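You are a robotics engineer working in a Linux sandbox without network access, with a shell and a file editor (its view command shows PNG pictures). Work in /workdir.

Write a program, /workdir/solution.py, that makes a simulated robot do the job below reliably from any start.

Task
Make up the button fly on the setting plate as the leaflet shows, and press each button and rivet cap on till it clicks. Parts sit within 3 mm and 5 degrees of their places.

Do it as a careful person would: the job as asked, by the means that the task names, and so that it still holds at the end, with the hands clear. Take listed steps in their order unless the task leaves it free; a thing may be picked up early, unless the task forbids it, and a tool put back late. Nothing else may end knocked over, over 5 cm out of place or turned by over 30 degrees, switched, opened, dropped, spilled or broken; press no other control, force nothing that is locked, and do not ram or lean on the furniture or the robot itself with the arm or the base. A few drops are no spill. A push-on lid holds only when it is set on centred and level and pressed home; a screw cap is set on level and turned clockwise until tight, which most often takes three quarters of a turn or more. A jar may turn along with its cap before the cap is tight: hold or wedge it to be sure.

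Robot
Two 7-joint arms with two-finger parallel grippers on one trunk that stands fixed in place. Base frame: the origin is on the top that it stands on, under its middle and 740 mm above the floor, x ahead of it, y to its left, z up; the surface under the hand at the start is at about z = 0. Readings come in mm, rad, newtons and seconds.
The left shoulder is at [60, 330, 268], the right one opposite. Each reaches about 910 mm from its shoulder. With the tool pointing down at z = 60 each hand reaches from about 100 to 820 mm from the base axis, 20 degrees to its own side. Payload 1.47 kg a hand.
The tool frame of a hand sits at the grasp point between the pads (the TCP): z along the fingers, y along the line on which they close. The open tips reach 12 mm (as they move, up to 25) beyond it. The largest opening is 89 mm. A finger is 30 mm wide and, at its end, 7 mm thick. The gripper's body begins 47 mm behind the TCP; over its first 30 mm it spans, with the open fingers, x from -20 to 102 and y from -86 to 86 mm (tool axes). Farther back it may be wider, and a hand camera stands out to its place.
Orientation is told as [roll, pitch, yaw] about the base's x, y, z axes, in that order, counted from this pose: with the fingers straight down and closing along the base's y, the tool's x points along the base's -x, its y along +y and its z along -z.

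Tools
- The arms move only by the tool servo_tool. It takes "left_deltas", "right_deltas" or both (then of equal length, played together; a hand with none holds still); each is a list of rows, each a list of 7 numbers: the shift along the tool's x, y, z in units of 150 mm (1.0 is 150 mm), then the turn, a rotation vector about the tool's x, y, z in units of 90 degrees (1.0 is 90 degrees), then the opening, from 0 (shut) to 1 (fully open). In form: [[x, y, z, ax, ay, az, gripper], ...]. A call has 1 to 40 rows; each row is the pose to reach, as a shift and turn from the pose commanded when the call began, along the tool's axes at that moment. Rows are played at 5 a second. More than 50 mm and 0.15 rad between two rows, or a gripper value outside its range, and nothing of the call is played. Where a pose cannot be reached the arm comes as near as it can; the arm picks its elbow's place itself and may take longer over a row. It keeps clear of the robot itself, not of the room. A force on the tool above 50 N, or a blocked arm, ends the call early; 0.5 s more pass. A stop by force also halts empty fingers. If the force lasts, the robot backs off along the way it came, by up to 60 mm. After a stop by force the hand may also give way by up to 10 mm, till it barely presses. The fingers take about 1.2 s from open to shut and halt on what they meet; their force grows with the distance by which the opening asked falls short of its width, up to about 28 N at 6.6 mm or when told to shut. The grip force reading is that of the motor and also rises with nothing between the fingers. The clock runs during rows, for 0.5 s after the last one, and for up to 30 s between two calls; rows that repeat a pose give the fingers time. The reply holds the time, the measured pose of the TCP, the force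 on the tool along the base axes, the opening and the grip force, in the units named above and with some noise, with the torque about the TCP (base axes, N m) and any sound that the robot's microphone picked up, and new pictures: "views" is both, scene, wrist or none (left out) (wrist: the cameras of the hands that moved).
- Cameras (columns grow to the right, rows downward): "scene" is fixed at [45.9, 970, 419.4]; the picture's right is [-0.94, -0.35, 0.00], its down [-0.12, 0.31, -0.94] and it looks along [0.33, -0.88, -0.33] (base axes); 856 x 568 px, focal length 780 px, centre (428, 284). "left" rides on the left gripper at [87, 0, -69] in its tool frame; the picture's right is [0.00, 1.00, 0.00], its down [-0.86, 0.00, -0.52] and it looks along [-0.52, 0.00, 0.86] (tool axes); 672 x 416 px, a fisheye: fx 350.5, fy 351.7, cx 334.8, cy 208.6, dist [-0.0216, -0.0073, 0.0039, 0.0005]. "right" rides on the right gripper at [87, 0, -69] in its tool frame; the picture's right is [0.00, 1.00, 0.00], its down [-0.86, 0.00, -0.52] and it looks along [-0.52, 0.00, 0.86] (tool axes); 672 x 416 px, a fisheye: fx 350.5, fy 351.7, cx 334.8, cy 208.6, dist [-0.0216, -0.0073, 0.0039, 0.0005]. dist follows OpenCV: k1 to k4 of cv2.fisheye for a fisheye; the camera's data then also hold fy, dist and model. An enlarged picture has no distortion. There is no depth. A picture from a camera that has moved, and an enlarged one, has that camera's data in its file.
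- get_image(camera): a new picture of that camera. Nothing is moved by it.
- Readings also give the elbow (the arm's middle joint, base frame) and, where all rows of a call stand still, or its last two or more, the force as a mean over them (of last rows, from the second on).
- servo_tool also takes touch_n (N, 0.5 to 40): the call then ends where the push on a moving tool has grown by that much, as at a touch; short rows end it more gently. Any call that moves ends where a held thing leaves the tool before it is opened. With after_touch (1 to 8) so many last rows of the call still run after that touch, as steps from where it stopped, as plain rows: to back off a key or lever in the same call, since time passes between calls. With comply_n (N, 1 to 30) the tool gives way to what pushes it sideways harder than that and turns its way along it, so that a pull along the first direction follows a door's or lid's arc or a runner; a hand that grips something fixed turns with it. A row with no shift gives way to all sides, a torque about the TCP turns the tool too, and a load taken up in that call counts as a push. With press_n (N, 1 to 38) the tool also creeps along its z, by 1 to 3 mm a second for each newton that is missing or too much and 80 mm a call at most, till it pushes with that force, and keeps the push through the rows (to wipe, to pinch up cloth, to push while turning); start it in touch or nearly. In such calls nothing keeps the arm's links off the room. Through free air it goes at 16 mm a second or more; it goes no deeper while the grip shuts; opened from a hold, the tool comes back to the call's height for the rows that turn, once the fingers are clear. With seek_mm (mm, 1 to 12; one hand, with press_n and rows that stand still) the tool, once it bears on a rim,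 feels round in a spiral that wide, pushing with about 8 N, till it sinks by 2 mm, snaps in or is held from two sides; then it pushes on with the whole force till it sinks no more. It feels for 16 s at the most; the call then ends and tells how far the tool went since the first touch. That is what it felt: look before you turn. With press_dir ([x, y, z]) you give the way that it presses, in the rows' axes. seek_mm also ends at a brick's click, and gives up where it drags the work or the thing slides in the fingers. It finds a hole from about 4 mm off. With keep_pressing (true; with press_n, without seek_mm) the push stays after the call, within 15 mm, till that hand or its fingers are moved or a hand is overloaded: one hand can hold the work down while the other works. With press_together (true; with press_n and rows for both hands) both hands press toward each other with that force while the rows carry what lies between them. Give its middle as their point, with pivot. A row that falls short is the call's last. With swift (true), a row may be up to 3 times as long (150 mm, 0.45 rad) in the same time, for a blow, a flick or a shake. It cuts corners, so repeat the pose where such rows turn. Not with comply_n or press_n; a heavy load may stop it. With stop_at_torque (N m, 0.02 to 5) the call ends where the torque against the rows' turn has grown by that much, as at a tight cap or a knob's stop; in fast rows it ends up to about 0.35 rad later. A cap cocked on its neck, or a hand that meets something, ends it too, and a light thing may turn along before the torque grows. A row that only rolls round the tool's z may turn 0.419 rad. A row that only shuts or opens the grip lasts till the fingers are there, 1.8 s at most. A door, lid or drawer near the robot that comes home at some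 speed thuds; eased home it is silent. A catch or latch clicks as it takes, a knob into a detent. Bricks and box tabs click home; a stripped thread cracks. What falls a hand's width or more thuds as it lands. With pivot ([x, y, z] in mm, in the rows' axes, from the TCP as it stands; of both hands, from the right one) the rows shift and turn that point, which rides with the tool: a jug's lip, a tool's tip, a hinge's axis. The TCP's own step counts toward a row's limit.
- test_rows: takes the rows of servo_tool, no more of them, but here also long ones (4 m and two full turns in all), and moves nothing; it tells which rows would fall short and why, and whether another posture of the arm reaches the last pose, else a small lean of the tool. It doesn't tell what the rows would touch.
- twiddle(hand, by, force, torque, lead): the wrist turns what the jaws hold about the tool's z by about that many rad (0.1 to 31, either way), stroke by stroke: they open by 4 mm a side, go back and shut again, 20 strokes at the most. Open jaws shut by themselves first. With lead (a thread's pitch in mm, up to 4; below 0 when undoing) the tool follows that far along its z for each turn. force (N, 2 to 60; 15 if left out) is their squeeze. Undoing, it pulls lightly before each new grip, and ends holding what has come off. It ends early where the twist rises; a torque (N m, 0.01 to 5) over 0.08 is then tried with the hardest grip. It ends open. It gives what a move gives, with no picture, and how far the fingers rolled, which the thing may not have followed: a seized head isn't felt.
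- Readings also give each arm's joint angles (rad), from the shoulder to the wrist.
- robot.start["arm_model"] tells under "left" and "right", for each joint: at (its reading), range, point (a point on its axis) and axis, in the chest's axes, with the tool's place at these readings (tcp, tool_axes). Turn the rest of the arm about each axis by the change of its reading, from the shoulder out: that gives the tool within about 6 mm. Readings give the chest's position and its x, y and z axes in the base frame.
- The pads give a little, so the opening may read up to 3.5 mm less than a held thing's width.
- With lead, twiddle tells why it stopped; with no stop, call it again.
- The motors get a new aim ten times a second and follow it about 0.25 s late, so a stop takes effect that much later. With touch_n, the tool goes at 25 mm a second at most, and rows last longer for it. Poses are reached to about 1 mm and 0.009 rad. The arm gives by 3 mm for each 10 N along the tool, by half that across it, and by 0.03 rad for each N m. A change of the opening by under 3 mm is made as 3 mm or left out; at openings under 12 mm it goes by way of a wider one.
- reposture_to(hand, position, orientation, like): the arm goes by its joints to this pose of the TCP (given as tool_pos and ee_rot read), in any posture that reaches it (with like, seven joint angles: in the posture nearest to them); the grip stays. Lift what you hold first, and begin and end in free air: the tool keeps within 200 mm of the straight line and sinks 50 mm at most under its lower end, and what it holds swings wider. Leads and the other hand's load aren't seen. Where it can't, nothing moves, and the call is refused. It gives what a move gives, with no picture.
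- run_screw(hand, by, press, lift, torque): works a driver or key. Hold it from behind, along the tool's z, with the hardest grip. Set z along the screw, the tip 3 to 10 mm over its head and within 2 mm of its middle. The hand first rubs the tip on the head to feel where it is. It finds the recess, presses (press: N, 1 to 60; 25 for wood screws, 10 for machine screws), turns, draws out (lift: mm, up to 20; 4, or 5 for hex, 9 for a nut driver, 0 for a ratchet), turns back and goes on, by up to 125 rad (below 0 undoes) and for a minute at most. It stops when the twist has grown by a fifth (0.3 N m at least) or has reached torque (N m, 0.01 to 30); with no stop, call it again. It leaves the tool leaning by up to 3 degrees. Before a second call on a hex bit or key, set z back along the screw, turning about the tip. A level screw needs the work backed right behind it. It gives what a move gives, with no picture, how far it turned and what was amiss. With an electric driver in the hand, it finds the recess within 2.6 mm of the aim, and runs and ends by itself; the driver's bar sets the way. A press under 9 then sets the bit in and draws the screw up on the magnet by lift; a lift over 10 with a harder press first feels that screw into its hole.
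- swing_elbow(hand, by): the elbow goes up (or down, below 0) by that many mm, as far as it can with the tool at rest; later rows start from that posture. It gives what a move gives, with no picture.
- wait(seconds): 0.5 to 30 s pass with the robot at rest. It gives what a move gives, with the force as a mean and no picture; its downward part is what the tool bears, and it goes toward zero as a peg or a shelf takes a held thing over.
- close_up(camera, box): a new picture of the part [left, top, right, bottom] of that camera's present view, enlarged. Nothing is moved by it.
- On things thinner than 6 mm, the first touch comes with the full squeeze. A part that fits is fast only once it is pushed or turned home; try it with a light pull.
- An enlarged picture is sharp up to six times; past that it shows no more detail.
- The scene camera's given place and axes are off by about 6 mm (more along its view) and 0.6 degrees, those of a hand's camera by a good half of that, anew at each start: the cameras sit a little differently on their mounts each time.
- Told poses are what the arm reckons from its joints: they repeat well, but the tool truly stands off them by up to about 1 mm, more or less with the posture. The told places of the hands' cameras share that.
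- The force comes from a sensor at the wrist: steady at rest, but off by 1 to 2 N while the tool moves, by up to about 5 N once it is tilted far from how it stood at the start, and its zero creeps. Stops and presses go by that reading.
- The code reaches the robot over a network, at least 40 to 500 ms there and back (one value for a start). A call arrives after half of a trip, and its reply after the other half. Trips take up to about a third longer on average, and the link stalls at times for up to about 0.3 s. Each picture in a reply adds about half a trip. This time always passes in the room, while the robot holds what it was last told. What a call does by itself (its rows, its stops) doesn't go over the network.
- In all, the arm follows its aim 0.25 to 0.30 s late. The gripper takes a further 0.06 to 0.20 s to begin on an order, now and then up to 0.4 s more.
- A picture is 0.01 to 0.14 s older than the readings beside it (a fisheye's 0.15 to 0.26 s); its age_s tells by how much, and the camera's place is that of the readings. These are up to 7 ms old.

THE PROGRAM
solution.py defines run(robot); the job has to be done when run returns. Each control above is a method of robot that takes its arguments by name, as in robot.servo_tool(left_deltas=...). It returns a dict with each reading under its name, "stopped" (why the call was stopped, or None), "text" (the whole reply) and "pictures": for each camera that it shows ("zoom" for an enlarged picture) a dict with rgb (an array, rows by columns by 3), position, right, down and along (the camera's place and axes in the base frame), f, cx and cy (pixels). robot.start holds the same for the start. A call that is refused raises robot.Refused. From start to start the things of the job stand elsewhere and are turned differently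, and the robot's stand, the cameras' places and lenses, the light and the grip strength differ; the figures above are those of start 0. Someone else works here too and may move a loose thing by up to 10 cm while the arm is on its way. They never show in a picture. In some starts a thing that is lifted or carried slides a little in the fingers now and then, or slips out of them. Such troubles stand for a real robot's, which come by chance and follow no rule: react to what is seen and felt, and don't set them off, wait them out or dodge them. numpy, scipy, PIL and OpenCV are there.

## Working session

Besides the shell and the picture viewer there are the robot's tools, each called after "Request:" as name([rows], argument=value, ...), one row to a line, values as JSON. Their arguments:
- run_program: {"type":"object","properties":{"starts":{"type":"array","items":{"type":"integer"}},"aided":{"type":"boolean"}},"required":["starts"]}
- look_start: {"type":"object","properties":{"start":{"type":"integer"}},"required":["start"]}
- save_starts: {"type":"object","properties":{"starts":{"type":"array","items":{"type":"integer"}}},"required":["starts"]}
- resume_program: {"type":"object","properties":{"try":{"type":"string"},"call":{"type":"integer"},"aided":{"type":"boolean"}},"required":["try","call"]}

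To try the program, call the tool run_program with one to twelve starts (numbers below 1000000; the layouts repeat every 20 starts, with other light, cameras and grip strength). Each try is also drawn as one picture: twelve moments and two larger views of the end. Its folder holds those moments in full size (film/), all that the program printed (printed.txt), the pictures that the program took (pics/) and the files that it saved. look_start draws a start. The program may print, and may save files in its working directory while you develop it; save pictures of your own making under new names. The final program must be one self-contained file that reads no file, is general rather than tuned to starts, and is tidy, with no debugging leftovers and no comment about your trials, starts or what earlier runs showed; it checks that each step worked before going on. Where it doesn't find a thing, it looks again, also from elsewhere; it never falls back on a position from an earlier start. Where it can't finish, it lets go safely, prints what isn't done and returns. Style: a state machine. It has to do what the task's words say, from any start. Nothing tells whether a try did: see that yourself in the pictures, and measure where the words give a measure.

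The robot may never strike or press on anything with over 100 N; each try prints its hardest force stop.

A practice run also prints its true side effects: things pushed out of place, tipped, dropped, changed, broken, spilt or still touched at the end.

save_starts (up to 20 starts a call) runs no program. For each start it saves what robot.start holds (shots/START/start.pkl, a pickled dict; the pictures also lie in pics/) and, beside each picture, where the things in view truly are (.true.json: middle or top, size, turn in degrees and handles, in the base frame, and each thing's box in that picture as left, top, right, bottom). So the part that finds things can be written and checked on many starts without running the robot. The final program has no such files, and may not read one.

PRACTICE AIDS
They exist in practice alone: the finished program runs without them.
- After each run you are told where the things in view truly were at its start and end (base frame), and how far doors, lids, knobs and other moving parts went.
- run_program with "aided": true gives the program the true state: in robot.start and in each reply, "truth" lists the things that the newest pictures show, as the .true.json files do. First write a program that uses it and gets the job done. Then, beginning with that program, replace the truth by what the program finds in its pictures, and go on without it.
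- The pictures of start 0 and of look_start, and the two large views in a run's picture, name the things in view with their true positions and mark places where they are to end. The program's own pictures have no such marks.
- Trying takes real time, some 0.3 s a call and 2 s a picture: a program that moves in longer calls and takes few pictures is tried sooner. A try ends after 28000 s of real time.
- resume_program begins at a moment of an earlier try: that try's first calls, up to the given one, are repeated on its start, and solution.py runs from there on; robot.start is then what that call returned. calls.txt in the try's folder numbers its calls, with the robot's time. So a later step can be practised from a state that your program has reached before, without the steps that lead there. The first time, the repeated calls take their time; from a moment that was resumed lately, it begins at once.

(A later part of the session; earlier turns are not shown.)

```bash
cd /workdir/dev; wc -l src/*; cat build.sh; cat src/00_head.py src/10_shapes.py
```

```text
   118 src/00_head.py
   137 src/10_shapes.py
   266 src/20_vision.py
   134 src/30_bench.py
   239 src/40_arm.py
   344 src/50_plan.py
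   324 src/60_find.py
   422 src/70_job.py
    82 src/90_debug.py
     5 src/91_survey.py
    18 src/92_right.py
     3 src/93_cal.py
  2092 total
#!/bin/bash
# usage: build.sh [debug files...]  (no args = final build)
cd /workdir/dev/src
cat 00_head.py 10_shapes.py 20_vision.py 30_bench.py 40_arm.py 50_plan.py 60_find.py 70_job.py "$@" > /workdir/solution.py
python -m py_compile /workdir/solution.py && wc -l /workdir/solution.py
"""Make up the button fly on the setting plate.

The leaflet's order is: five tacks and two rivet posts into the plate's recesses, the denim over
them, the leather patch over the posts, then five buttons and two caps pressed on till they click.

Everything is found in the hand cameras' pictures by fitting the parts' outlines to edges. A part
that has fallen over is stood up on a free spot first. `Job` is the state machine.
Lengths are in mm, angles in rad, forces in N; poses are 4 x 4 matrices in the base frame.
"""
import collections
import contextlib
import functools
import itertools

import cv2
import numpy as np
from scipy.optimize import least_squares
from scipy.sparse.csgraph import dijkstra
from scipy.spatial.transform import Rotation

UP = np.array([0.0, 0.0, 1.0])
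DOWN = np.diag([-1.0, 1.0, -1.0, 1.0])  # the tool with its fingers straight down
DEGREE = np.pi / 180
inverse = np.linalg.inv


class Setback(Exception):
    """A step did not work; the job tidies up, looks again and goes on."""


class NoWay(Setback):
    """An arm cannot be brought to where it is wanted; nothing has come to harm."""


# --------------------------------------------------------------------------------------------
# Poses
# --------------------------------------------------------------------------------------------

def length(vectors):
    return np.linalg.norm(vectors, axis=-1)


def unit(vectors):
    return vectors / (length(vectors)[..., None] + 1e-12)


def shift(offsets):
    offsets = np.asarray(offsets, float)
    poses = np.tile(np.eye(4), offsets.shape[:-1] + (1, 1))
    poses[..., :3, 3] = offsets
    return poses


def turn(axis, angles):
    poses = np.tile(np.eye(4), np.shape(angles) + (1, 1))
    i, j = {"x": (1, 2), "y": (2, 0), "z": (0, 1)}[axis]
    poses[..., i, i] = poses[..., j, j] = np.cos(angles)
    poses[..., j, i], poses[..., i, j] = np.sin(angles), -np.sin(angles)
    return poses


def apply(poses, points):
    """The points carried by one pose, or a list of points carried by each of many poses."""
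    origin = poses[:3, 3] if poses.ndim == 2 else poses[..., None, :3, 3]
    return np.asarray(points) @ np.swapaxes(poses[..., :3, :3], -1, -2) + origin


def lowest(poses, points):
    return apply(poses, points)[..., 2].min(axis=-1)


def raised(pose, height):
    return shift(height * UP) @ pose


def nudged(pose, offset, rotation, pivot):
    """The pose turned about a pivot by a rotation vector, then shifted."""
    motion = np.eye(4)
    motion[:3, :3] = Rotation.from_rotvec(rotation).as_matrix()
    return shift(pivot + offset) @ motion @ shift(-pivot) @ pose


def rotation_between(first, second):
    """The rotation vector, in base axes, that takes the first pose's axes to the second's."""
    return Rotation.from_matrix(second[:3, :3] @ first[:3, :3].T).as_rotvec()


def along(axis):
    """A pose with this z axis and a level y axis."""
    return turn("z", np.arctan2(axis[1], axis[0])) @ turn("y", np.arccos(np.clip(axis[2], -1, 1)))


def tilt_of(poses):
    return np.arccos(np.clip(poses[..., 2, 2], -1, 1))


def yaw_of(pose):
    return np.arctan2(pose[1, 0], pose[0, 0])


def full_turn(count):
    return np.arange(count) * 2 * np.pi / count


def circle(count):
    angles = full_turn(count)
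    return np.stack([np.cos(angles), np.sin(angles), np.zeros(count)], axis=1)


def grid(xs, ys, z=0.0):
    return np.stack(np.broadcast_arrays(np.asarray(xs, float)[:, None], ys, z), axis=-1)


def spread(half, step):
    count = int(round(half / step))
    return np.arange(-count, count + 1) * step


# --------------------------------------------------------------------------------------------
# The shapes of the things
# --------------------------------------------------------------------------------------------

class Turned:
    """A small metal part, round about its z axis, with its origin in its underside.

    pieces: convex profiles as (height, radius); marks: circles that show as creases;
    bands: (height, width) where the fingers can hold it; steady: the tilt from which it still
    falls upright; bite: how far the fingertips go past the first band when it is fitted.
    """

    def __init__(self, name, metal, pieces, marks=(), bands=(), steady=0.0, bite=0.0):
        self.name, self.metal, self.marks, self.bands = name, metal, marks, bands
        self.steady, self.bite = steady, bite
        self.pieces = [np.array(piece, float) for piece in pieces]
        self.height, self.radius = np.vstack(self.pieces).max(axis=0)
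        self.middle = UP * self.height / 2
        self.cloud = np.vstack([h * UP + r * circle(24) for h, r in np.vstack(self.pieces)])

    def outline(self, pose, eye):
        """Points, tangents and weights (1 on the silhouette) of the edges that the eye sees."""
        sight = unit(apply(inverse(pose), eye) - self.middle)
        points, tangents, weights = self._edges(2 * int(np.arccos(sight[2]) / DEGREE / 2) + 1)
        facing = pose @ turn("z", np.arctan2(sight[1], sight[0]))
        return apply(facing, points), tangents @ facing[:3, :3].T, weights

    @functools.lru_cache(maxsize=None)
    def _edges(self, degrees):
        across, side, sight = turn("y", degrees * DEGREE)[:3, :3].T
        points, tangents = [], []
        for piece in self.pieces:
            cloud = np.vstack([h * UP + r * circle(72) for h, r in piece])
            flat = np.stack([cloud @ across, cloud @ side], axis=1)
            hull = cv2.convexHull(flat.astype(np.float32), returnPoints=False)[:, 0]
            hull = np.append(hull, hull[0])
            run = np.append(0, np.cumsum(length(np.diff(flat[hull], axis=0))))
            stops = np.arange(0.3, run[-1], 0.6)
            points.append(np.stack([np.interp(stops, run, c) for c in cloud[hull].T], axis=1))
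            tangents.append(np.diff(cloud[hull], axis=0)[np.searchsorted(run, stops) - 1])
        on_hulls = sum(map(len, points))
        for h, r in self.marks:
            spokes = circle(int(10 * r))
            points.append(h * UP + r * spokes)
            tangents.append(np.cross(UP, spokes))
        points, tangents = np.vstack(points), np.vstack(tangents)
        depths = spread(20, 0.25)
        rays = points[:, None] + depths[:, None] * sight
        within = np.zeros(rays.shape[:2], bool)
        for piece in self.pieces:
            radius = np.interp(rays[..., 2], piece[:, 0], piece[:, 1], left=0, right=0)
            within |= (length(rays[..., :2]) < radius - 0.1) & (abs(depths) > 0.3)
        shown = ~within[:, depths > 0].any(axis=1)
        doubled = length(np.cross(points[:, None] - points, sight)) < 0.35
        shown &= ~(np.tril(doubled, -1) & shown).any(axis=1)
        weights = np.where(within.any(axis=1), 0.8, 1.0)
        weights[on_hulls:] = 0.5
        return points[shown], tangents[shown], weights[shown]


class Flat:
    """A flat thing with its origin in its top face.

    corners: its outline, anticlockwise; frame: a closed line printed on it;
    holes, radii: the circles that show round each hole.
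    """

    def __init__(self, name, thickness, corners, frame=(), holes=(), radii=(), rimmed=True):
        self.name, self.thickness, self.radii = name, thickness, radii
        self.corners = np.array([(x, y, 0.0) for x, y in corners])
        self.holes = np.array([(x, y, 0.0) for x, y in holes])
        self.cloud = np.vstack([self.corners, self.corners - thickness * UP])
        self.low, self.high = self.cloud.min(axis=0), self.cloud.max(axis=0)
        self.middle = (self.low + self.high) / 2 * (1, 1, 0)
        self.radius = length(self.high - self.middle)
        lines = [self._line(self.corners)] if rimmed else []
        lines += [self._line(np.array([(x, y, 0.0) for x, y in frame]))] if frame else []
        for hole, circles in zip(self.holes, radii):
            lines += [(hole + r * circle(36), np.cross(UP, circle(36))) for r in circles]
        self.points, self.tangents = (np.vstack(a) for a in zip(*lines))
        self.rim = np.arange(len(lines[0][0]) if rimmed else 0)

    @staticmethod
    def _line(corners):
        sides = np.roll(corners, -1, axis=0) - corners
        counts = np.ceil(length(sides) / min(5, length(sides).sum() / 100)).astype(int)
        points = [corner + side * (np.arange(count)[:, None] + 0.5) / count
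                  for corner, side, count in zip(corners, sides, counts)]
        return np.vstack(points), np.repeat(unit(sides), counts, axis=0)

    def outline(self, pose, eye):
        """Points, tangents and weights of the edges that show from the eye."""
        sight = apply(inverse(pose), eye) - self.points[self.rim]
        facing = self.rim[(np.cross(self.tangents[self.rim], UP) * sight).sum(axis=1) > 0]
        points = self.points.copy()
        points[facing] -= self.thickness * UP
        return apply(pose, points), self.tangents @ pose[:3, :3].T, np.ones(len(points))


def oblong(x0, x1, y0, y1):
    return [(x0, y0), (x1, y0), (x1, y1), (x0, y1)]


TACK = Turned("tack", "steel", [[(0, 6), (1.5, 6)], [(1.5, 1.5), (9.3, 1.5), (12, 0.35)]],
              marks=[(0, 6), (1.5, 6)],
              bands=[(6.5, 3), (0.75, 12)], steady=45 * DEGREE, bite=3.0)
POST = Turned("rivet post", "copper", [[(0, 5), (1.5, 5)], [(1.5, 1.5), (11.2, 1.5), (14, 0.3)]],
              marks=[(0, 5), (1.5, 5)],
              bands=[(6.5, 3), (0.75, 10)], steady=35 * DEGREE, bite=3.0)
BUTTON = Turned("button", "brass",
                [[(0, 4.75), (6, 4.75)], [(6, 8.2), (7.2, 9.5), (10, 9.5), (10.6, 8.7)]],
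                marks=[(0, 4.75), (0, 2.7), (10, 9.5), (10.6, 8.7), (10.6, 7.45), (10.6, 2.8)],
                bands=[(8.5, 19), (0.6, 9.5)], steady=18 * DEGREE, bite=4.5)
CAP = Turned("rivet cap", "copper",
             [[(0, 5.9), (3, 5.55)], [(3, 5.55), (3.4, 6), (6.2, 6), (7, 5.2)]],
             marks=[(0, 5.9), (0, 2.7), (6.2, 6), (7, 5.2), (7, 3.95), (7, 2.75)],
             bands=[(4.5, 12), (2, 12)], steady=35 * DEGREE, bite=2.7)

ROW = [(0, -38.0 * k) for k in range(5)]
PAIR = [(-45.0, 0), (-87.0, 0)]
RECESS = 2.0
PLATE = Flat("setting plate", 12, oblong(-115, 34, -185, 34), holes=ROW + PAIR,
             radii=[(8.3, 9.5)] * 5 + [(7.3, 8.5)] * 2, rimmed=False)
DENIM = Flat("denim", 4, [(-21, -175), (21, -175), (21, 21), (-112, 21), (-112, -21), (-21, -21)],
             holes=ROW + PAIR, radii=[(2.8, 3.7)] * 7)
PATCH = Flat("leather patch", 3, oblong(-34, 34, -17, 17), holes=[(-21, 0), (21, 0)],
             radii=[(2.6,)] * 2)
MAT = Flat("mat", 9, oblong(-150, 150, -338, 338), frame=oblong(-147, 147, -335, 335))
LEAFLET = Flat("leaflet", 3, oblong(0, 300, -210, 210))
FINGERTIPS = Flat("shut fingertips", 0, oblong(0, 14, -6.1, 6.1))
LEAFLET_SLOPE = 60 * DEGREE
PLATE_TOP = MAT.thickness + PLATE.thickness
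SMALL = (TACK, POST, BUTTON, CAP)
PINS = (TACK, POST)
SHAFTS = {pin: Turned(pin.name, pin.metal, pin.pieces[1:]) for pin in PINS}
```

```bash
cd /workdir/dev; cat src/70_job.py
```

```text
# --------------------------------------------------------------------------------------------
# The job
# --------------------------------------------------------------------------------------------

SIDESTEPS = (0, 0.7, -0.7, 1.4, -1.4)  # along the pads, for a part that doesn't go in
PRESS_FORCES = (8, 13, 17, 21, 25, 29, 33, 37, 41, 43)
PRESS_TRAVEL = 2.6  # a part that goes farther without a click is sliding between the pads
SETBACKS_A_SEAT = 14


class Seat:
    """Where a part belongs, in the plate's frame, and the part once it is there."""

    def __init__(self, shape, place, height):
        self.shape, self.place, self.part = shape, shift((*place, height)), None


def leaflet_seats():
    stack = DENIM.thickness + PATCH.thickness
    return ([Seat(TACK, place, -RECESS) for place in ROW]
            + [Seat(POST, place, -RECESS) for place in PAIR]
            + [Seat(DENIM, ROW[0], DENIM.thickness), Seat(PATCH, np.mean(PAIR, axis=0), stack)]
            + [Seat(BUTTON, place, DENIM.thickness) for place in ROW]
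            + [Seat(CAP, place, stack) for place in PAIR])


class Job:
    """The state machine. Each state is a method that gives the next state, or raises Setback."""

    def __init__(self, robot):
        self.arms = [Arm(robot, "right"), Arm(robot, "left")]
        self.bench = Bench(np.array([arm.chain.shoulder for arm in self.arms]))
        self.planner = Planner(self.bench, self.arms)
        self.finder = Finder(self.bench, self.planner)
        self.seats, self.uncalibrated = leaflet_seats(), list(self.arms)
        self.overview = self.seat = self.part = self.grip = self.in_hand = self.target = None
        self.last_seen, self.setbacks = None, collections.Counter()
        self.glances = self.tries = 0
        self.presses = 0  # left for the button or cap that sits on its pin

    def run(self):
        state = self.survey
        while state:
            try:
                state = state()
            except (Setback, ValueError, IndexError, TypeError, cv2.error) as setback:
                print(f"{state.__name__}: {setback}")
                if isinstance(setback, NoWay) and self.in_hand is None and not self.presses:
                    self.part = None  # it lies where it lay
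                state = self._unless_spent(self.recover)

    def _unless_spent(self, state):
        """Count a setback against the seat in work, and go on unless there were too many."""
        self.setbacks[self.seat] += 1
        return state if self.setbacks[self.seat] < SETBACKS_A_SEAT else self.finish

    # ---- getting ready

    def survey(self):
        """Find the plate and the mat from high up."""
        for arm in self.arms:
            arm.move(opening=0)
        for distance, side in itertools.product((490, 380), (80, 200, -40)):
            point = np.array([320.0, side, 0.0])
            arm = self.planner.look_at(point, distance, 10 * DEGREE, arms=self.arms[:1],
                                       penalty=lambda eyes, _: (point[0] - eyes[:, 0]) / 10)
            self.overview = arm, arm.shot()
            if self.finder.find_plate(*self.overview):
                return self.calibrate
        raise Setback("the setting plate is not to be seen")

    def calibrate(self):
        """Touch the plate with one hand for its height, then look at the rings all round."""
        arm, plate = self.uncalibrated[0], self.bench.plate
        bare = apply(plate.pose, (PLATE.middle + PLATE.low) / 2 * (1, 1, 0))
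        on_corner = DOWN @ turn("y", 3 * DEGREE) @ turn("x", 2 * DEGREE)
        on_corner = raised(on_corner, -lowest(on_corner, finger_points(0, 0)))
        _, pose, hover = self.planner.lowering(
            arm, shift(bare) @ turn("z", full_turn(24)) @ on_corner, arm.load, 0)
        self.planner.travel(arm, hover)
        if not arm.move((raised(pose, 4), 5), (raised(pose, -5), 0.3), touch=TOUCH):
            raise Setback("the plate is not where it was seen")
        arm.correct(UP * (pose - arm.pose)[2, 3])
        arm.move((hover, 15))
        self.finder.calibrate(arm, sets_frame=arm is self.arms[0])
        self.finder.find_plate(*self.overview)
        self.uncalibrated.remove(arm)
        self.last_seen = plate.middle
        return self.calibrate if self.uncalibrated else self.search

    def inspect(self):
        """While the plate is bare, see which recesses hold a pin and put the records right."""
        bench = self.bench
        seats = [seat for seat in self.seats if seat.shape in PINS and (seat.part or seat is self.seat)]
        if not seats or any(part.shape is DENIM for part in bench.fitted):
            return self.search
        places = np.array([(bench.plate.pose @ seat.place)[:3, 3] for seat in seats])
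        arm = self.planner.look_at((places.min(axis=0) + places.max(axis=0)) / 2, 210, 25 * DEGREE)
        for seat, place, filled in zip(seats, places, self.finder.inspect(arm, seats)):
            if filled and not seat.part:
                bench.loose = [part for part in bench.loose if length(part.pose[:3, 3] - place) > 8]
                self._fill(seat)
            elif filled is False and seat.part:
                print(f"inspect: a {seat.shape.name} has left its recess")
                bench.fitted.remove(seat.part)
                bench.loose.append(seat.part)
                seat.part = None
        return self.search

    def search(self):
        """Look for all the parts that are still needed and not known."""
        if not self.bench.leaflet:
            self.finder.find_leaflet()
        self.finder.search(self.last_seen, self._missing)
        shape = self._open_seats()[0].shape
        if not any(part.shape is shape for part in self.bench.loose):
            raise Setback(f"no {shape.name} is to be found")
        return self.choose

    def _fill(self, seat):
        seat.part = Part(seat.shape, self.bench.plate.pose @ seat.place)
        self.bench.fitted.append(seat.part)

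    def _open_seats(self):
        return [seat for seat in self.seats if seat.part is None]

    def _missing(self):
        needed = collections.Counter(seat.shape for seat in self._open_seats())
        return needed - collections.Counter(part.shape for part in self.bench.loose)

    # ---- taking a part

    def choose(self):
        """Choose the part for the next seat, the arm and the grip. What lies in the way is first."""
        self.seat, self.part, self.glances = self._open_seats()[0], None, 0
        for arm in self.arms:
            arm.clicked = False
        work = Solids(Part(DENIM, raised(self.bench.plate.pose, 9)).blocks())
        parts = ([part for part in self.bench.loose
                  if part.shape in SMALL and work.distance(part.middle) < part.shape.radius + 3]
                 or [part for part in self.bench.loose if part.shape is self.seat.shape])
        if not parts:
            return self.search
        self.grip = self._best_grip(parts)
        self.part = self.grip.part if self.grip else parts[0]
        return self.approach if self.grip and self.grip.direct else self.study

    def _best_grip(self, parts):
        """The best grip from which a part can be fitted; else the best to set it down with."""
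        shape, seat = self.seat.shape, self.bench.plate.pose @ self.seat.place
        best = None
        for direct in (True, False):
            for grip in filter(None, (self.planner.grip(arm, part, direct)
                                      for arm in self.arms for part in parts)):
                if direct and grip.part.shape is shape:
                    in_hand = inverse(grip.pose) @ grip.part.pose
                    cost = self.planner.fitting(grip.arm, shape, seat, in_hand, grip.width)[0]
                    grip.direct, grip.cost = np.isfinite(cost), grip.cost + min(cost, REGRIP_COST)
                grip.cost += 4 * grip.arm.parked
                best = grip if not best or grip.cost < best.cost else best
            if best and best.cost < REGRIP_COST:
                break
        return best

    def _regrip(self, shows):
        """Choose the grip again, now that the part has been looked at."""
        if not shows:
            raise Setback(f"the {self.part.shape.name} is no longer where it was")
        self.grip = self._best_grip([self.part])
        if not self.grip:
            raise Setback(f"there is no way to take the {self.part.shape.name}")

    def study(self):
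        """Look at a part that can't be fitted as it lies from two sides."""
        self._regrip(self.finder.study(self.part))
        return self.approach

    def approach(self):
        """Hover over the part, look at it again, and settle the grip."""
        grip, part, arm, shape = self.grip, self.part, self.grip.arm, self.part.shape
        self.planner.travel(arm, grip.hover)
        arm.move(opening=opening_for(grip.width), hold=2)
        view = self.finder.look(arm, apply(part.pose, shape.cloud), 12, without=part)
        self._regrip(self.finder.refit(part, view))
        self.glances += 1
        if part.shape is not shape:
            return self.retry
        change = inverse(grip.hover) @ self.grip.hover
        if self.grip.arm is arm and length(change[:3, 3]) < 15 and np.trace(change) > 3.9:
            return self.pick
        if self.glances > 2:
            self.planner.travel(self.grip.arm, self.grip.hover)
            return self.pick
        return self.approach

    def pick(self):
        """Come down round the part, shut the fingers on it and lift it."""
        grip, part, arm = self.grip, self.part, self.grip.arm
        self.planner.tried.append(grip.pose)
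        arm.move((grip.hover, 5), (grip.pose @ shift(-4 * UP), 4), (grip.pose, 1),
                 opening=opening_for(grip.width), touch=3)
        if length((arm.pose - grip.pose)[:3, 3]) > 2:
            raise Setback(f"the fingers met something beside the {part.shape.name}")
        arm.move(opening=0 if part.shape in SMALL else grip.width - 7)
        if not self._holding():
            raise Setback(f"the fingers read {arm.width} mm on the {part.shape.name}")
        miss = (inverse(arm.pose) @ grip.pose)[:3, 3] * (1, 0, 1)  # the pads centre it
        self._carry(shift(miss) @ inverse(grip.pose) @ part.pose)
        self.bench.loose.remove(part)
        self.last_seen, self.tries = part.middle, 0
        self._lift(arm)
        self._confirm_hold()
        return self.carry if grip.direct else self.set_down

    def _holding(self):
        return abs(self.grip.arm.width - self.grip.width) < 1.2 + 0.03 * self.grip.width

    def _confirm_hold(self):
        if not self._holding():
            raise Setback(f"the {self.part.shape.name} has left the fingers")
        self.last_seen = self.grip.arm.pose[:3, 3]

    def _carry(self, in_hand):
        """Note how the part sits in the hand, or with None that the hand is empty."""
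        self.in_hand = in_hand
        held = in_hand is not None
        self.grip.arm.load = apply(in_hand, self.part.shape.cloud) if held else np.zeros((0, 3))

    @staticmethod
    def _lift(arm):
        rise = HOVER - lowest(arm.aim, np.vstack([arm.load, finger_points(arm.width, arm.width)]))
        if rise > 4:
            arm.move((raised(arm.aim, 4), 2), (raised(arm.aim, rise), 10))

    def _let_go(self):
        """Open the fingers round the part, which becomes a loose one again, and lift them."""
        arm, part = self.grip.arm, self.part
        part.pose, part.views = arm.pose @ self.in_hand, []
        self.bench.loose.append(part)
        self._carry(None)
        widest = 2 * part.shape.radius + 3 if part.shape in SMALL else 0
        arm.move(opening=max(opening_for(self.grip.width), widest))
        self._lift(arm)

    def set_down(self):
        """Stand the part on a free spot, to take it again better."""
        arm, shape = self.grip.arm, self.part.shape
        cost, pose, hover = self.planner.setting_down(arm, shape, self.in_hand)
        if not np.isfinite(cost):
            raise Setback(f"there is no free spot for the {shape.name}")
        self.planner.travel(arm, hover)
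        self._confirm_hold()
        arm.move((raised(pose, 4), 5), (raised(pose, -4), 0.6), touch=TOUCH)
        self._let_go()
        if shape in SMALL:
            foot = self.part.middle * (1, 1, 0)
            self.part.pose = shift(foot + UP * self.bench.level_at(foot))
        return self.retry

    def retry(self):
        self.part = None
        return self._unless_spent(self.inspect)

    # ---- fitting it

    def carry(self):
        """Take the part over its seat."""
        arm, shape = self.grip.arm, self.part.shape
        self.target = self.bench.plate.pose @ self.seat.place
        cost, _, hover = self.planner.fitting(arm, shape, self.target, self.in_hand, arm.width)
        if not np.isfinite(cost):
            return self.set_down
        self.planner.travel(arm, hover)
        self._confirm_hold()
        return self.align

    def _fitted_pose(self):
        """The tool's pose, nearest to its present one, that has the part in its seat."""
        yaw = yaw_of(inverse(self.target) @ self.grip.arm.aim @ self.in_hand)
        if self.part.shape not in SMALL:
            yaw = np.pi * round(yaw / np.pi)
        return self.target @ turn("z", yaw) @ inverse(self.in_hand)

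    def align(self):
        """From close over the seat, see a pin's recess, or how another part sits in the fingers."""
        arm, shape = self.grip.arm, self.part.shape
        arm.move((raised(self._fitted_pose(), 22 if shape in SMALL else 48), 8), hold=2)
        self._confirm_hold()
        view = self.finder.look(arm, np.vstack([apply(arm.pose, arm.load),
                                                apply(self.target, shape.cloud)]), 10)
        if shape in PINS:
            view.screens.blocks += Part(shape, arm.pose @ self.in_hand).blocks()
            recess = self.finder.recess_in(view, self.seat)
            self.target = self.target if recess is None else recess
        else:
            seen = self.finder.held_in(view, arm, shape, self.in_hand)
            slide = shift(apply(seen, shape.middle) - apply(self.in_hand, shape.middle))
            self._carry(slide @ self.in_hand if shape in SMALL else seen)
        return self.lower

    def lower(self):
        """Come down till the part touches, and judge by the height whether it went in."""
        arm, shape = self.grip.arm, self.part.shape
        pose = self._fitted_pose() @ shift((SIDESTEPS[self.tries], 0, 0))
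        clear, step = (RECESS + 1.5, 0.4) if shape in PINS else (12, 0.8)
        arm.descend(pose, (clear + 8, clear + 4, clear), step)
        self._confirm_hold()
        gap = (arm.pose - pose)[2, 3]
        if shape in (BUTTON, CAP) and gap < 4.6:
            self.presses = 3
            return self.press
        if gap < (0.9 + 0.3 * bool(self.tries) if shape in PINS else 4):
            self._let_go()
            return self.check
        self.tries += 1
        if self.tries == len(SIDESTEPS):
            raise Setback(f"the {shape.name} stops {gap:.1f} mm above its seat")
        return self.align

    def _push(self):
        """Push harder step by step till it clicks. The arm gives way by swinging up about its
        shoulder, so the aim goes down along that arc."""
        arm, start = self.grip.arm, self.grip.arm.pose
        lever = start[:3, 3] - arm.chain.shoulder
        dip = np.cross(UP, lever) / length(lever[:2]) ** 2  # the swing that lowers it by 1 mm
        unloaded, give, sunk = arm.force[2] - TOUCH / 2, 0.45, start
        for force in PRESS_FORCES:
            if arm.clicked or (start - sunk)[2, 3] > PRESS_TRAVEL:
                break
            swing = force * give * dip
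            aim = nudged(sunk, np.cross(swing, lever), 0.7 * swing, sunk[:3, 3])
            arm.move((aim, 1), hold=2, trim=0)
            give = np.clip((arm.pose - aim)[2, 3] / max(arm.force[2] - unloaded, 4), 0.2, 0.8)
            sunk = raised(start, (arm.pose - start)[2, 3])
        arm.move((raised(sunk, 0.3), 3), trim=0)

    def press(self):
        """Press the button or cap home as it is held."""
        self._push()
        self._let_go()
        return self.press_on_top

    def press_on_top(self):
        """Unless it has clicked, press it home with the shut fingertips."""
        arm, shape = self.grip.arm, self.part.shape
        if arm.clicked:
            return self.tick_off
        self.presses -= 1
        top = (shift(self.target[:3, 3] + (shape.height + finger_reach(0)) * UP)
               @ turn("z", yaw_of(arm.aim @ DOWN)) @ DOWN)
        arm.move(opening=0)
        arm.descend(top, (11, 7, 4), 0.4)
        if not -1.5 < (arm.pose - top)[2, 3] < 3:
            self.presses = 0
            raise Setback(f"the {shape.name} does not sit on its pin")
        self._push()
        home = (arm.pose - top)[2, 3] < 0
        self._lift(arm)
        if not (arm.clicked or home and not self.presses):
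            raise Setback(f"the {shape.name} did not click")
        return self.tick_off

    def check(self):
        """See that the part sits in its seat."""
        if self.finder.inspect(self.grip.arm, [self.seat], self.part)[0]:
            return self.tick_off
        print(f"check: the {self.part.shape.name} does not sit right")
        return self.retry

    def tick_off(self):
        self.bench.loose.remove(self.part)
        self._fill(self.seat)
        self.part, self.presses, seats = None, 0, self._open_seats()
        if not seats:
            return self.finish
        return self.inspect if seats[0].shape is DENIM else self.choose

    # ---- when something went wrong, and the end

    def recover(self):
        """Lift the hands clear, and forget what is no longer sure."""
        for arm in self.arms:
            arm.rest()
        if self.in_hand is not None:
            if self.presses:
                self._let_go()
            elif self._holding():
                self._lift(self.grip.arm)
                return self.set_down
            else:
                self._carry(None)
                self.last_seen = (self.last_seen + self.grip.arm.pose[:3, 3]) / 2
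        for arm in self.arms:
            if arm.width > arm.opening + 1:
                arm.move(opening=min(arm.width + 8, FULL_OPENING))
            self._lift(arm)
        if self.presses:
            return self.press_on_top
        if self.part in self.bench.loose:
            self.bench.loose.remove(self.part)
            self.last_seen = self.part.middle
        self.part = None
        return self.survey if self.uncalibrated else self.inspect

    def finish(self):
        """Put down what is still held, take the hands away, and tell what is left undone."""
        with contextlib.suppress(Setback):
            if self.in_hand is not None:
                arm = self.grip.arm
                arm.move((raised(arm.aim, -min(lowest(arm.aim, arm.load) + 3, 150)), 4), touch=TOUCH)
                self._let_go()
        for arm in self.arms:
            with contextlib.suppress(Setback):
                self._lift(arm)
                self.planner.park(arm)
        undone = collections.Counter(seat.shape.name for seat in self._open_seats())
        print("Not fitted: " + ", ".join(f"{count} x {name}" for name, count in undone.items())
              if undone else "The button fly is made up.")


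def run(robot):
    Job(robot).run()
```

```bash
cd /workdir/dev; cat src/30_bench.py src/40_arm.py
```

```text
# --------------------------------------------------------------------------------------------
# What stands where
# --------------------------------------------------------------------------------------------

class Block:
    """A box between two corners of a frame, with its upright edges rounded."""

    def __init__(self, frame, low, high, rounding=0.0):
        low, high = np.array(low, float), np.array(high, float)
        self.to_own = inverse(frame @ shift((low + high) / 2))
        self.half, self.rounding = (high - low) / 2, rounding

    def distance(self, points):
        beyond = abs(apply(self.to_own, points)) - self.half
        x, y, z = beyond[..., 0] + self.rounding, beyond[..., 1] + self.rounding, beyond[..., 2]
        return self._joined(self._joined(x, y) - self.rounding, z)

    @staticmethod
    def _joined(a, b):
        return np.where((a > 0) & (b > 0), np.sqrt(a * a + b * b), np.maximum(a, b))

    def hides(self, eye, points):
        start = apply(self.to_own, points)
        way = apply(self.to_own, eye) - start + 1e-9
        first, second = (-self.half - start) / way, (self.half - start) / way
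        enter, leave = np.minimum(first, second).max(axis=-1), np.maximum(first, second).min(axis=-1)
        crossed = (enter < leave) & (leave > 0) & (enter < 1)
        if not self.rounding or not crossed.any():
            return crossed
        nearest = -(start * way)[..., :2].sum(axis=-1) / (way ** 2)[..., :2].sum(axis=-1)
        nearest = np.clip(nearest, np.maximum(enter, 0), np.minimum(leave, 1))
        return crossed & (self.distance(points + nearest[..., None] * (eye - points)) < 0.01)


def pillar(frame, radius, bottom, top):
    return Block(frame, (-radius, -radius, bottom), (radius, radius, top), radius)


class Solids:
    def __init__(self, blocks):
        self.blocks = list(blocks)

    def distance(self, points):
        return functools.reduce(np.minimum, (block.distance(points) for block in self.blocks))

    def hide(self, eye, points):
        points = points + 1.5 * unit(eye - points)
        return np.any([block.hides(eye, points) for block in self.blocks], axis=0)

    def near(self, point, reach):
        return Solids(block for block in self.blocks if block.distance(point) < reach)


class Part:
    """A thing of the job: its pose, and the views that this rests on."""

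    def __init__(self, shape, pose, views=()):
        self.shape, self.pose, self.views = shape, pose, list(views)

    @property
    def middle(self):
        return apply(self.pose, self.shape.middle)

    def blocks(self):
        if self.shape is DENIM:
            return [Block(self.pose, (-21, -175, -4), (21, 21, 0)),
                    Block(self.pose, (-112, -21, -4), (21, 21, 0))]
        if self.shape in SMALL:
            return [pillar(self.pose, piece[:, 1].max(), piece[0, 0], piece[-1, 0])
                    for piece in self.shape.pieces]
        return [Block(self.pose, self.shape.low, self.shape.high)]


# The wooden rests on which the denim and the patch are laid out, as x and y spans under them.
RESTS = {DENIM: [(-25, 25, -92, -84), (-25, 25, -3, 5), (-109, -59, -8, 0)],
         PATCH: [(-18, -11, -24, 24), (11, 18, -24, 24)]}
REST_TOPS = {DENIM: MAT.thickness + 14, PATCH: MAT.thickness + 12}
FAR = 2000.0


class Bench:
    """The table, the robot's stand, and everything that has been found on the table."""

    def __init__(self, shoulders):
        base = np.eye(4)
        self.stand = [pillar(base, 20, 0, FAR), pillar(base, 48, 0, 60),
                      Block(base, (-110, -32, 45), (88, 32, 105))]
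        for x, y, z in shoulders:
            self.stand += [pillar(shift((x, y, 0)), 66, 0, 14), pillar(shift((x, y, 0)), 48, 0, z)]
        self.fixed = self.stand + [Block(base, (-FAR, -FAR, -FAR), (FAR, FAR, 0))]
        # The arms keep within these bounds, where the room's walls may stand.
        self.bounds = [Block(base, (-FAR, -FAR, 0), (FAR, shoulders[:, 1].min() - 160, FAR)),
                       Block(base, (700, -FAR, 0), (FAR, FAR, FAR))]
        self.plate = self.mat = self.leaflet = None
        self.rests, self.loose, self.fitted = [], [], []
        self.homes = {}  # where the denim and the patch were first found

    def furniture(self):
        found = [thing for thing in (self.plate, self.mat, self.leaflet) if thing]
        return self.fixed + self.rests + [block for thing in found for block in thing.blocks()]

    def blocks(self, without=None):
        parts = [part for part in self.loose + self.fitted if part is not without]
        return self.furniture() + self.bounds + [b for part in parts for b in part.blocks()]

    def supports(self, without=None):
        """All that a small part can lie on or be hidden by."""
        flat = [part for part in self.loose + self.fitted
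                if part.shape not in SMALL and part is not without]
        return Solids(self.furniture() + [block for part in flat for block in part.blocks()])

    def level_at(self, points):
        """The height of the surface at these points."""
        heights = np.arange(0, 30.5, 0.5)
        column = np.asarray(points)[..., None, :] * (1, 1, 0) + (heights[:, None] - 0.25) * UP
        level = Solids(block for block in self.supports().blocks if abs(block.to_own[2, 2]) > 0.9)
        return ((level.distance(column) < 0) * heights).max(axis=-1)

    def hit(self, eye, point):
        """Where a small part would be that shows at this point."""
        sight = (eye - point) / (eye - point)[2]
        line = point + np.outer(np.arange(36, 4, -1) - point[2], sight)
        return line[(self.supports().distance(line - 5.5 * UP) < 0).argmax()]

    def add(self, part):
        self.loose.append(part)
        shape = part.shape
        if shape in RESTS and shape not in self.homes:
            self.homes[shape] = part.pose
            if abs(part.middle[2] - shape.thickness - REST_TOPS[shape]) < 1:
                self.rests += [Block(part.pose, (x0, y0, -20), (x1, y1, -shape.thickness))
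                               for x0, x1, y0, y1 in RESTS[shape]]


# --------------------------------------------------------------------------------------------
# The arms
# --------------------------------------------------------------------------------------------

FULL_OPENING = 89.0
FINGER_HALF = 15.0
FINGER_THICKNESS = 7.0
TOUCH = 2.0


def finger_reach(opening):
    """How far the fingertips stand out beyond the TCP; they swing on 55 mm links."""
    return np.sqrt(55.0 ** 2 - (opening / 2 - 8.5) ** 2) - 29.6


TIP_FACE = shift((FINGER_HALF, 0, finger_reach(0) - 1.25)) @ turn("y", np.pi / 2)  # as it shows


def finger_points(shut, opening):
    """Points, in the tool frame, on the space that the fingertips sweep between two openings."""
    outline = ([(x, 0) for x in np.linspace(-FINGER_HALF, FINGER_HALF, 11)]
               + [(x, back) for x in (-FINGER_HALF, 0, FINGER_HALF) for back in (2, 4.5, 7, 10, 15)])
    faces = [(shut / 2, shut), ((shut + opening) / 4 + FINGER_THICKNESS / 2, shut),
             (opening / 2 + FINGER_THICKNESS, opening)]
    return np.array([(x, side * y, finger_reach(width) - back)
                     for x, back in outline for y, width in faces for side in (-1, 1)])


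def hand_balls(opening):
    """Centres and radii, in the tool frame, of balls that cover the hand above its fingertips."""
    tip, gap = finger_reach(opening), opening / 2
    half = [(8, gap + 7, tip - 25, 8), (-8, gap + 7, tip - 25, 8), (8, gap + 9, tip - 41, 9),
            (-8, gap + 9, tip - 41, 9), (0, gap + 22, tip - 62, 19), (0, 30, -75, 26),
            (0, 16, -108, 39), (-47, 9, -95, 10), (-47, 9, -108, 10), (-47, 9, -121, 10),
            (0, 42, -170, 14)]
    balls = np.array([(x, side * y, z, r) for x, y, z, r in half for side in (-1, 1)]
                     + [(93, 0, -87, 23), (65, 0, -110, 16)])
    return balls[:, :3], balls[:, 3]


def hand_screens(pose, opening):
    """The blocks with which the hand hides things from its own camera."""
    tip, gap = finger_reach(opening), opening / 2 - 0.25
    sizes = [(FINGER_HALF + 0.4, 8, 0.4), (FINGER_HALF + 1, 15, -16), (22, 50, -46)]
    return [Block(pose @ turn("z", side), (-x, gap, -200), (x, gap + thickness, tip + end))
            for x, thickness, end in sizes for side in (0, np.pi)]


class Chain:
    """An arm's joints and links. It solves for postures with the elbow upright."""

    RADII = np.array([54, 52, 50, 52, 54, 54, 48, 50, 46, 38, 44, 44, 46, 42, 41])
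    ELBOW, WRIST = 4, 12  # the first ball of the forearm, and of the wrist

    def __init__(self, model, chest):
        self.at, self.limits = np.array(model["at"]), np.array(model["range"])
        self.points = apply(chest, model["point"])
        self.axes = unit(np.array(model["axis"]) @ chest[:3, :3].T)
        self.tool = shift(model["tcp"])
        self.tool[:3, :3] = np.array(model["tool_axes"]).T
        self.tool = chest @ self.tool
        self.shoulder = self.points[1]

    def forward(self, joints):
        """For rows of joint angles: the tool's poses, and a point and the axis of each joint."""
        carried = np.tile(np.eye(4), (len(joints), 1, 1))
        points, axes = [], []
        for angles, point, axis in zip((joints - self.at).T, self.points, self.axes):
            points.append(carried[:, :3, :3] @ point + carried[:, :3, 3])
            axes.append(carried[:, :3, :3] @ axis)
            frame = shift(point) @ along(axis)
            carried = carried @ frame @ turn("z", angles) @ inverse(frame)
        return carried @ self.tool, np.stack(points, axis=1), np.stack(axes, axis=1)

    def solve(self, goals):
        """Joint angles for these tool poses, and whether each is within the arm's range."""
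        way = goals[:, :3, 3] - 150 * goals[:, :3, 2] - self.shoulder
        joints = np.tile([0, 0.2, 0, 2.1, 0, 0.85, 0], (len(goals), 1))
        joints[:, 0] = np.arctan2(way[:, 1], way[:, 0]) * np.sign(self.axes[0, 2])
        used = [0, 1, 3, 4, 5]
        for _ in range(16):
            tools, points, axes = self.forward(joints)
            tcp, pointing = tools[:, None, :3, 3], tools[:, None, :3, 2]
            rates = np.concatenate([np.cross(axes, tcp - points) / 300, np.cross(axes, pointing)],
                                   axis=2)[:, used]
            error = np.hstack([(goals - tools)[:, :3, 3] / 300, (goals - tools)[:, :3, 2]])
            change = np.linalg.solve(rates @ rates.transpose(0, 2, 1) + 1e-3 * np.eye(5),
                                     rates @ error[..., None])[..., 0]
            joints[:, used] += change / np.maximum(1, 2.5 * abs(change).max(axis=1))[:, None]
        wanted = (tools[:, :3, :2] * goals[:, :3, :1]).sum(axis=1)
        roll_sense = np.sign(self.axes[6] @ self.tool[:3, 2])
        joints[:, 6] = np.arctan2(wanted[:, 1], wanted[:, 0]) * roll_sense
        within = (joints > self.limits[:, 0] + 0.14) & (joints < self.limits[:, 1] - 0.14)
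        return joints, within.all(axis=1) & (length(error) < 0.004) & (joints[:, 3] > 0.7)

    def balls(self, joints):
        """The tool's poses, and the centres of balls (RADII) that cover the links."""
        tools, points, axes = self.forward(joints)
        shoulder, top, elbow, wrist, flange = (points[:, k] for k in (1, 2, 3, 4, 6))
        out = axes * np.sign(self.shoulder[1])  # the housings bulge to the side
        upper, tool = unit(top - shoulder), tools[:, :3, 2]
        fore = axes[:, 4] * np.sign((axes[:, 4] * (wrist - elbow)).sum(axis=1))[:, None]
        return tools, np.stack([
            shoulder, shoulder - 75 * out[:, 1], shoulder + 90 * upper - 65 * out[:, 1],
            shoulder + 180 * upper, elbow, elbow + 80 * out[:, 3],
            wrist - 250 * fore + 65 * out[:, 3], wrist - 180 * fore,
            wrist - 120 * fore + 20 * out[:, 5], wrist - 60 * fore + 65 * out[:, 5],
            wrist + 60 * out[:, 5], wrist, flange - 105 * tool, flange - 50 * tool, flange], axis=1)

    def blocks(self, joints):
        return [pillar(shift(centre), radius, -radius, radius)
                for centre, radius in zip(self.balls(joints[None])[1][0], self.RADII)]


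def told_camera(picture):
    pose = shift(picture["position"])
    axes = np.array([picture["right"], picture["down"], picture["along"]]).T
    pose[:3, :3] = Rotation.from_matrix(axes).as_matrix()
    return pose


class Arm:
    """One arm: its readings, its moves and its camera.

    `aim` is the best guess of the pose last commanded, from which rows are counted.
    `bias` carries the arm's own readings into the frame that both arms share.
    """

    def __init__(self, robot, side):
        self.robot, self.side = robot, side
        chest = shift(robot.start["chest position"])
        chest[:3, :3] = np.array(robot.start["chest axes"]).T
        self.chain = Chain(robot.start["arm_model"][side], chest)
        self.bias, self.load = np.zeros(3), np.zeros((0, 3))
        self.clicked = self.parked = False
        self._read(robot.start)
        self.aim, self.opening = self.pose, min(self.width, FULL_OPENING)
        self.lens = robot.start["pictures"][side]
        self.mount = self.told_mount = inverse(self.pose) @ told_camera(self.lens)

    def _read(self, reply):
        def reading(name):
            return np.array(reply[f"{self.side}_{name}"], float)

        self.pose = shift(reading("tool_pos") + self.bias)
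        self.pose[:3, :3] = Rotation.from_euler("xyz", reading("ee_rot")).as_matrix() @ DOWN[:3, :3]
        self.joints, self.force = reading("joint angles"), reading("contact_force")
        self.width = float(reading("width"))
        sounds = " ".join(line for line in reply["text"].splitlines() if "heard" in line)
        self.clicked = self.clicked or "snap" in sounds or "click" in sounds

    def correct(self, offset):
        """Shift the frame in which this arm's readings are taken."""
        self.bias = self.bias + offset
        self.pose, self.aim = shift(offset) @ self.pose, shift(offset) @ self.aim

    def _call(self, control, **arguments):
        try:
            return getattr(self.robot, control)(**arguments)
        except self.robot.Refused as refusal:
            raise NoWay(f"{control} was refused: {refusal}") from refusal

    def move(self, *legs, opening=None, hold=0, touch=None, trim=0.3):
        """Go straight through the legs, each (pose, mm a row). Tells whether a touch ended it.

        trim: the share of this move's miss that the next one makes up for; 0 for a hand under load.
        """
        self.opening = self.opening if opening is None else opening
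        poses, start = [], self.aim
        for goal, step in legs:
            way, rotation = (goal - start)[:3, 3], rotation_between(start, goal)
            count = int(np.ceil(max(length(way) / step, length(rotation) / 0.1, 1)))
            poses += [nudged(start, way * k / count, rotation * k / count, start[:3, 3])
                      for k in range(1, count + 1)]
            start = goal
        rows = [np.r_[relative[:3, 3] / 150, rotation_between(np.eye(4), relative) / (np.pi / 2),
                      self.opening / FULL_OPENING].tolist()
                for relative in inverse(self.aim) @ np.array(poses + [start] * hold or [start])]
        reply = self._call("servo_tool", **{f"{self.side}_deltas": rows},
                           **({"touch_n": touch} if touch else {}))
        self._read(reply)
        stopped = reply["stopped"] or ""
        miss = (self.pose - start)[:3, 3]
        if stopped or (length(miss) > 4 and trim):
            self.aim = self.pose
            if touch and "as much as was asked" in stopped:
                return True
            raise Setback(stopped or f"the {self.side} hand fell short")
        self.aim = nudged(start, trim * miss, trim * rotation_between(start, self.pose), start[:3, 3])
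        return False

    def descend(self, pose, halts, step):
        """Come down on a pose till something is touched, halting at these heights to steer."""
        for height in halts:
            if self.move((raised(pose, height), 3), touch=TOUCH, trim=0.7):
                return
        self.move((raised(pose, halts[-1] - step), 1), (raised(pose, -2.5), step), touch=TOUCH)

    def swing(self, goal, joints):
        """Go by the joints to this pose, in the posture given."""
        angles = Rotation.from_matrix((goal @ DOWN)[:3, :3]).as_euler("xyz")
        self.parked = False
        reply = self._call("reposture_to", hand=self.side, like=joints.tolist(),
                           position=(goal[:3, 3] - self.bias).tolist(), orientation=angles.tolist())
        self._read(reply)
        self.aim = goal
        if reply["stopped"] or length((self.pose - goal)[:3, 3]) > 5:
            self.aim = self.pose
            raise Setback(reply["stopped"] or f"the {self.side} arm fell short")

    def rest(self):
        """Let the arm come to rest, and read it again."""
        self._read(self._call("wait", seconds=0.5))

    def shot(self, points=None, margin=0.0):
        """A picture, whole or enlarged round the points, with the tool's pose as it was read."""
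        if points is None:
            picture = self._call("get_image", camera=self.side)["pictures"][self.side]
        else:
            rays = apply(inverse(self.pose @ self.mount), np.reshape(points, (-1, 3)))
            pixels = pixels_of(self.lens, rays)
            pad = 1.1 * margin * self.lens["f"] / length(rays).min()
            size = np.array(self.lens["rgb"].shape[1::-1])
            span = np.clip(np.ptp(pixels, axis=0) + 2 * pad, 112, size)
            corner = np.clip((pixels.min(axis=0) + pixels.max(axis=0) - span) / 2, 0, size - span)
            box = np.r_[corner, corner + span].astype(int).tolist()
            picture = self._call("close_up", camera=self.side, box=box)["pictures"]["zoom"]
        tool = told_camera(picture) @ inverse(self.told_mount)  # finer than the angles read
        tool[:3, 3] = self.pose[:3, 3] - self.bias
        self.pose = shift(self.bias) @ tool
        return picture, tool, self.joints, self.width

    def view(self, shot, screens):
        picture, tool, joints, width = shot
        tool = shift(self.bias) @ tool
        return View(picture, tool @ self.mount,
                    Solids(screens + hand_screens(tool, width) + self.chain.blocks(joints)))
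```

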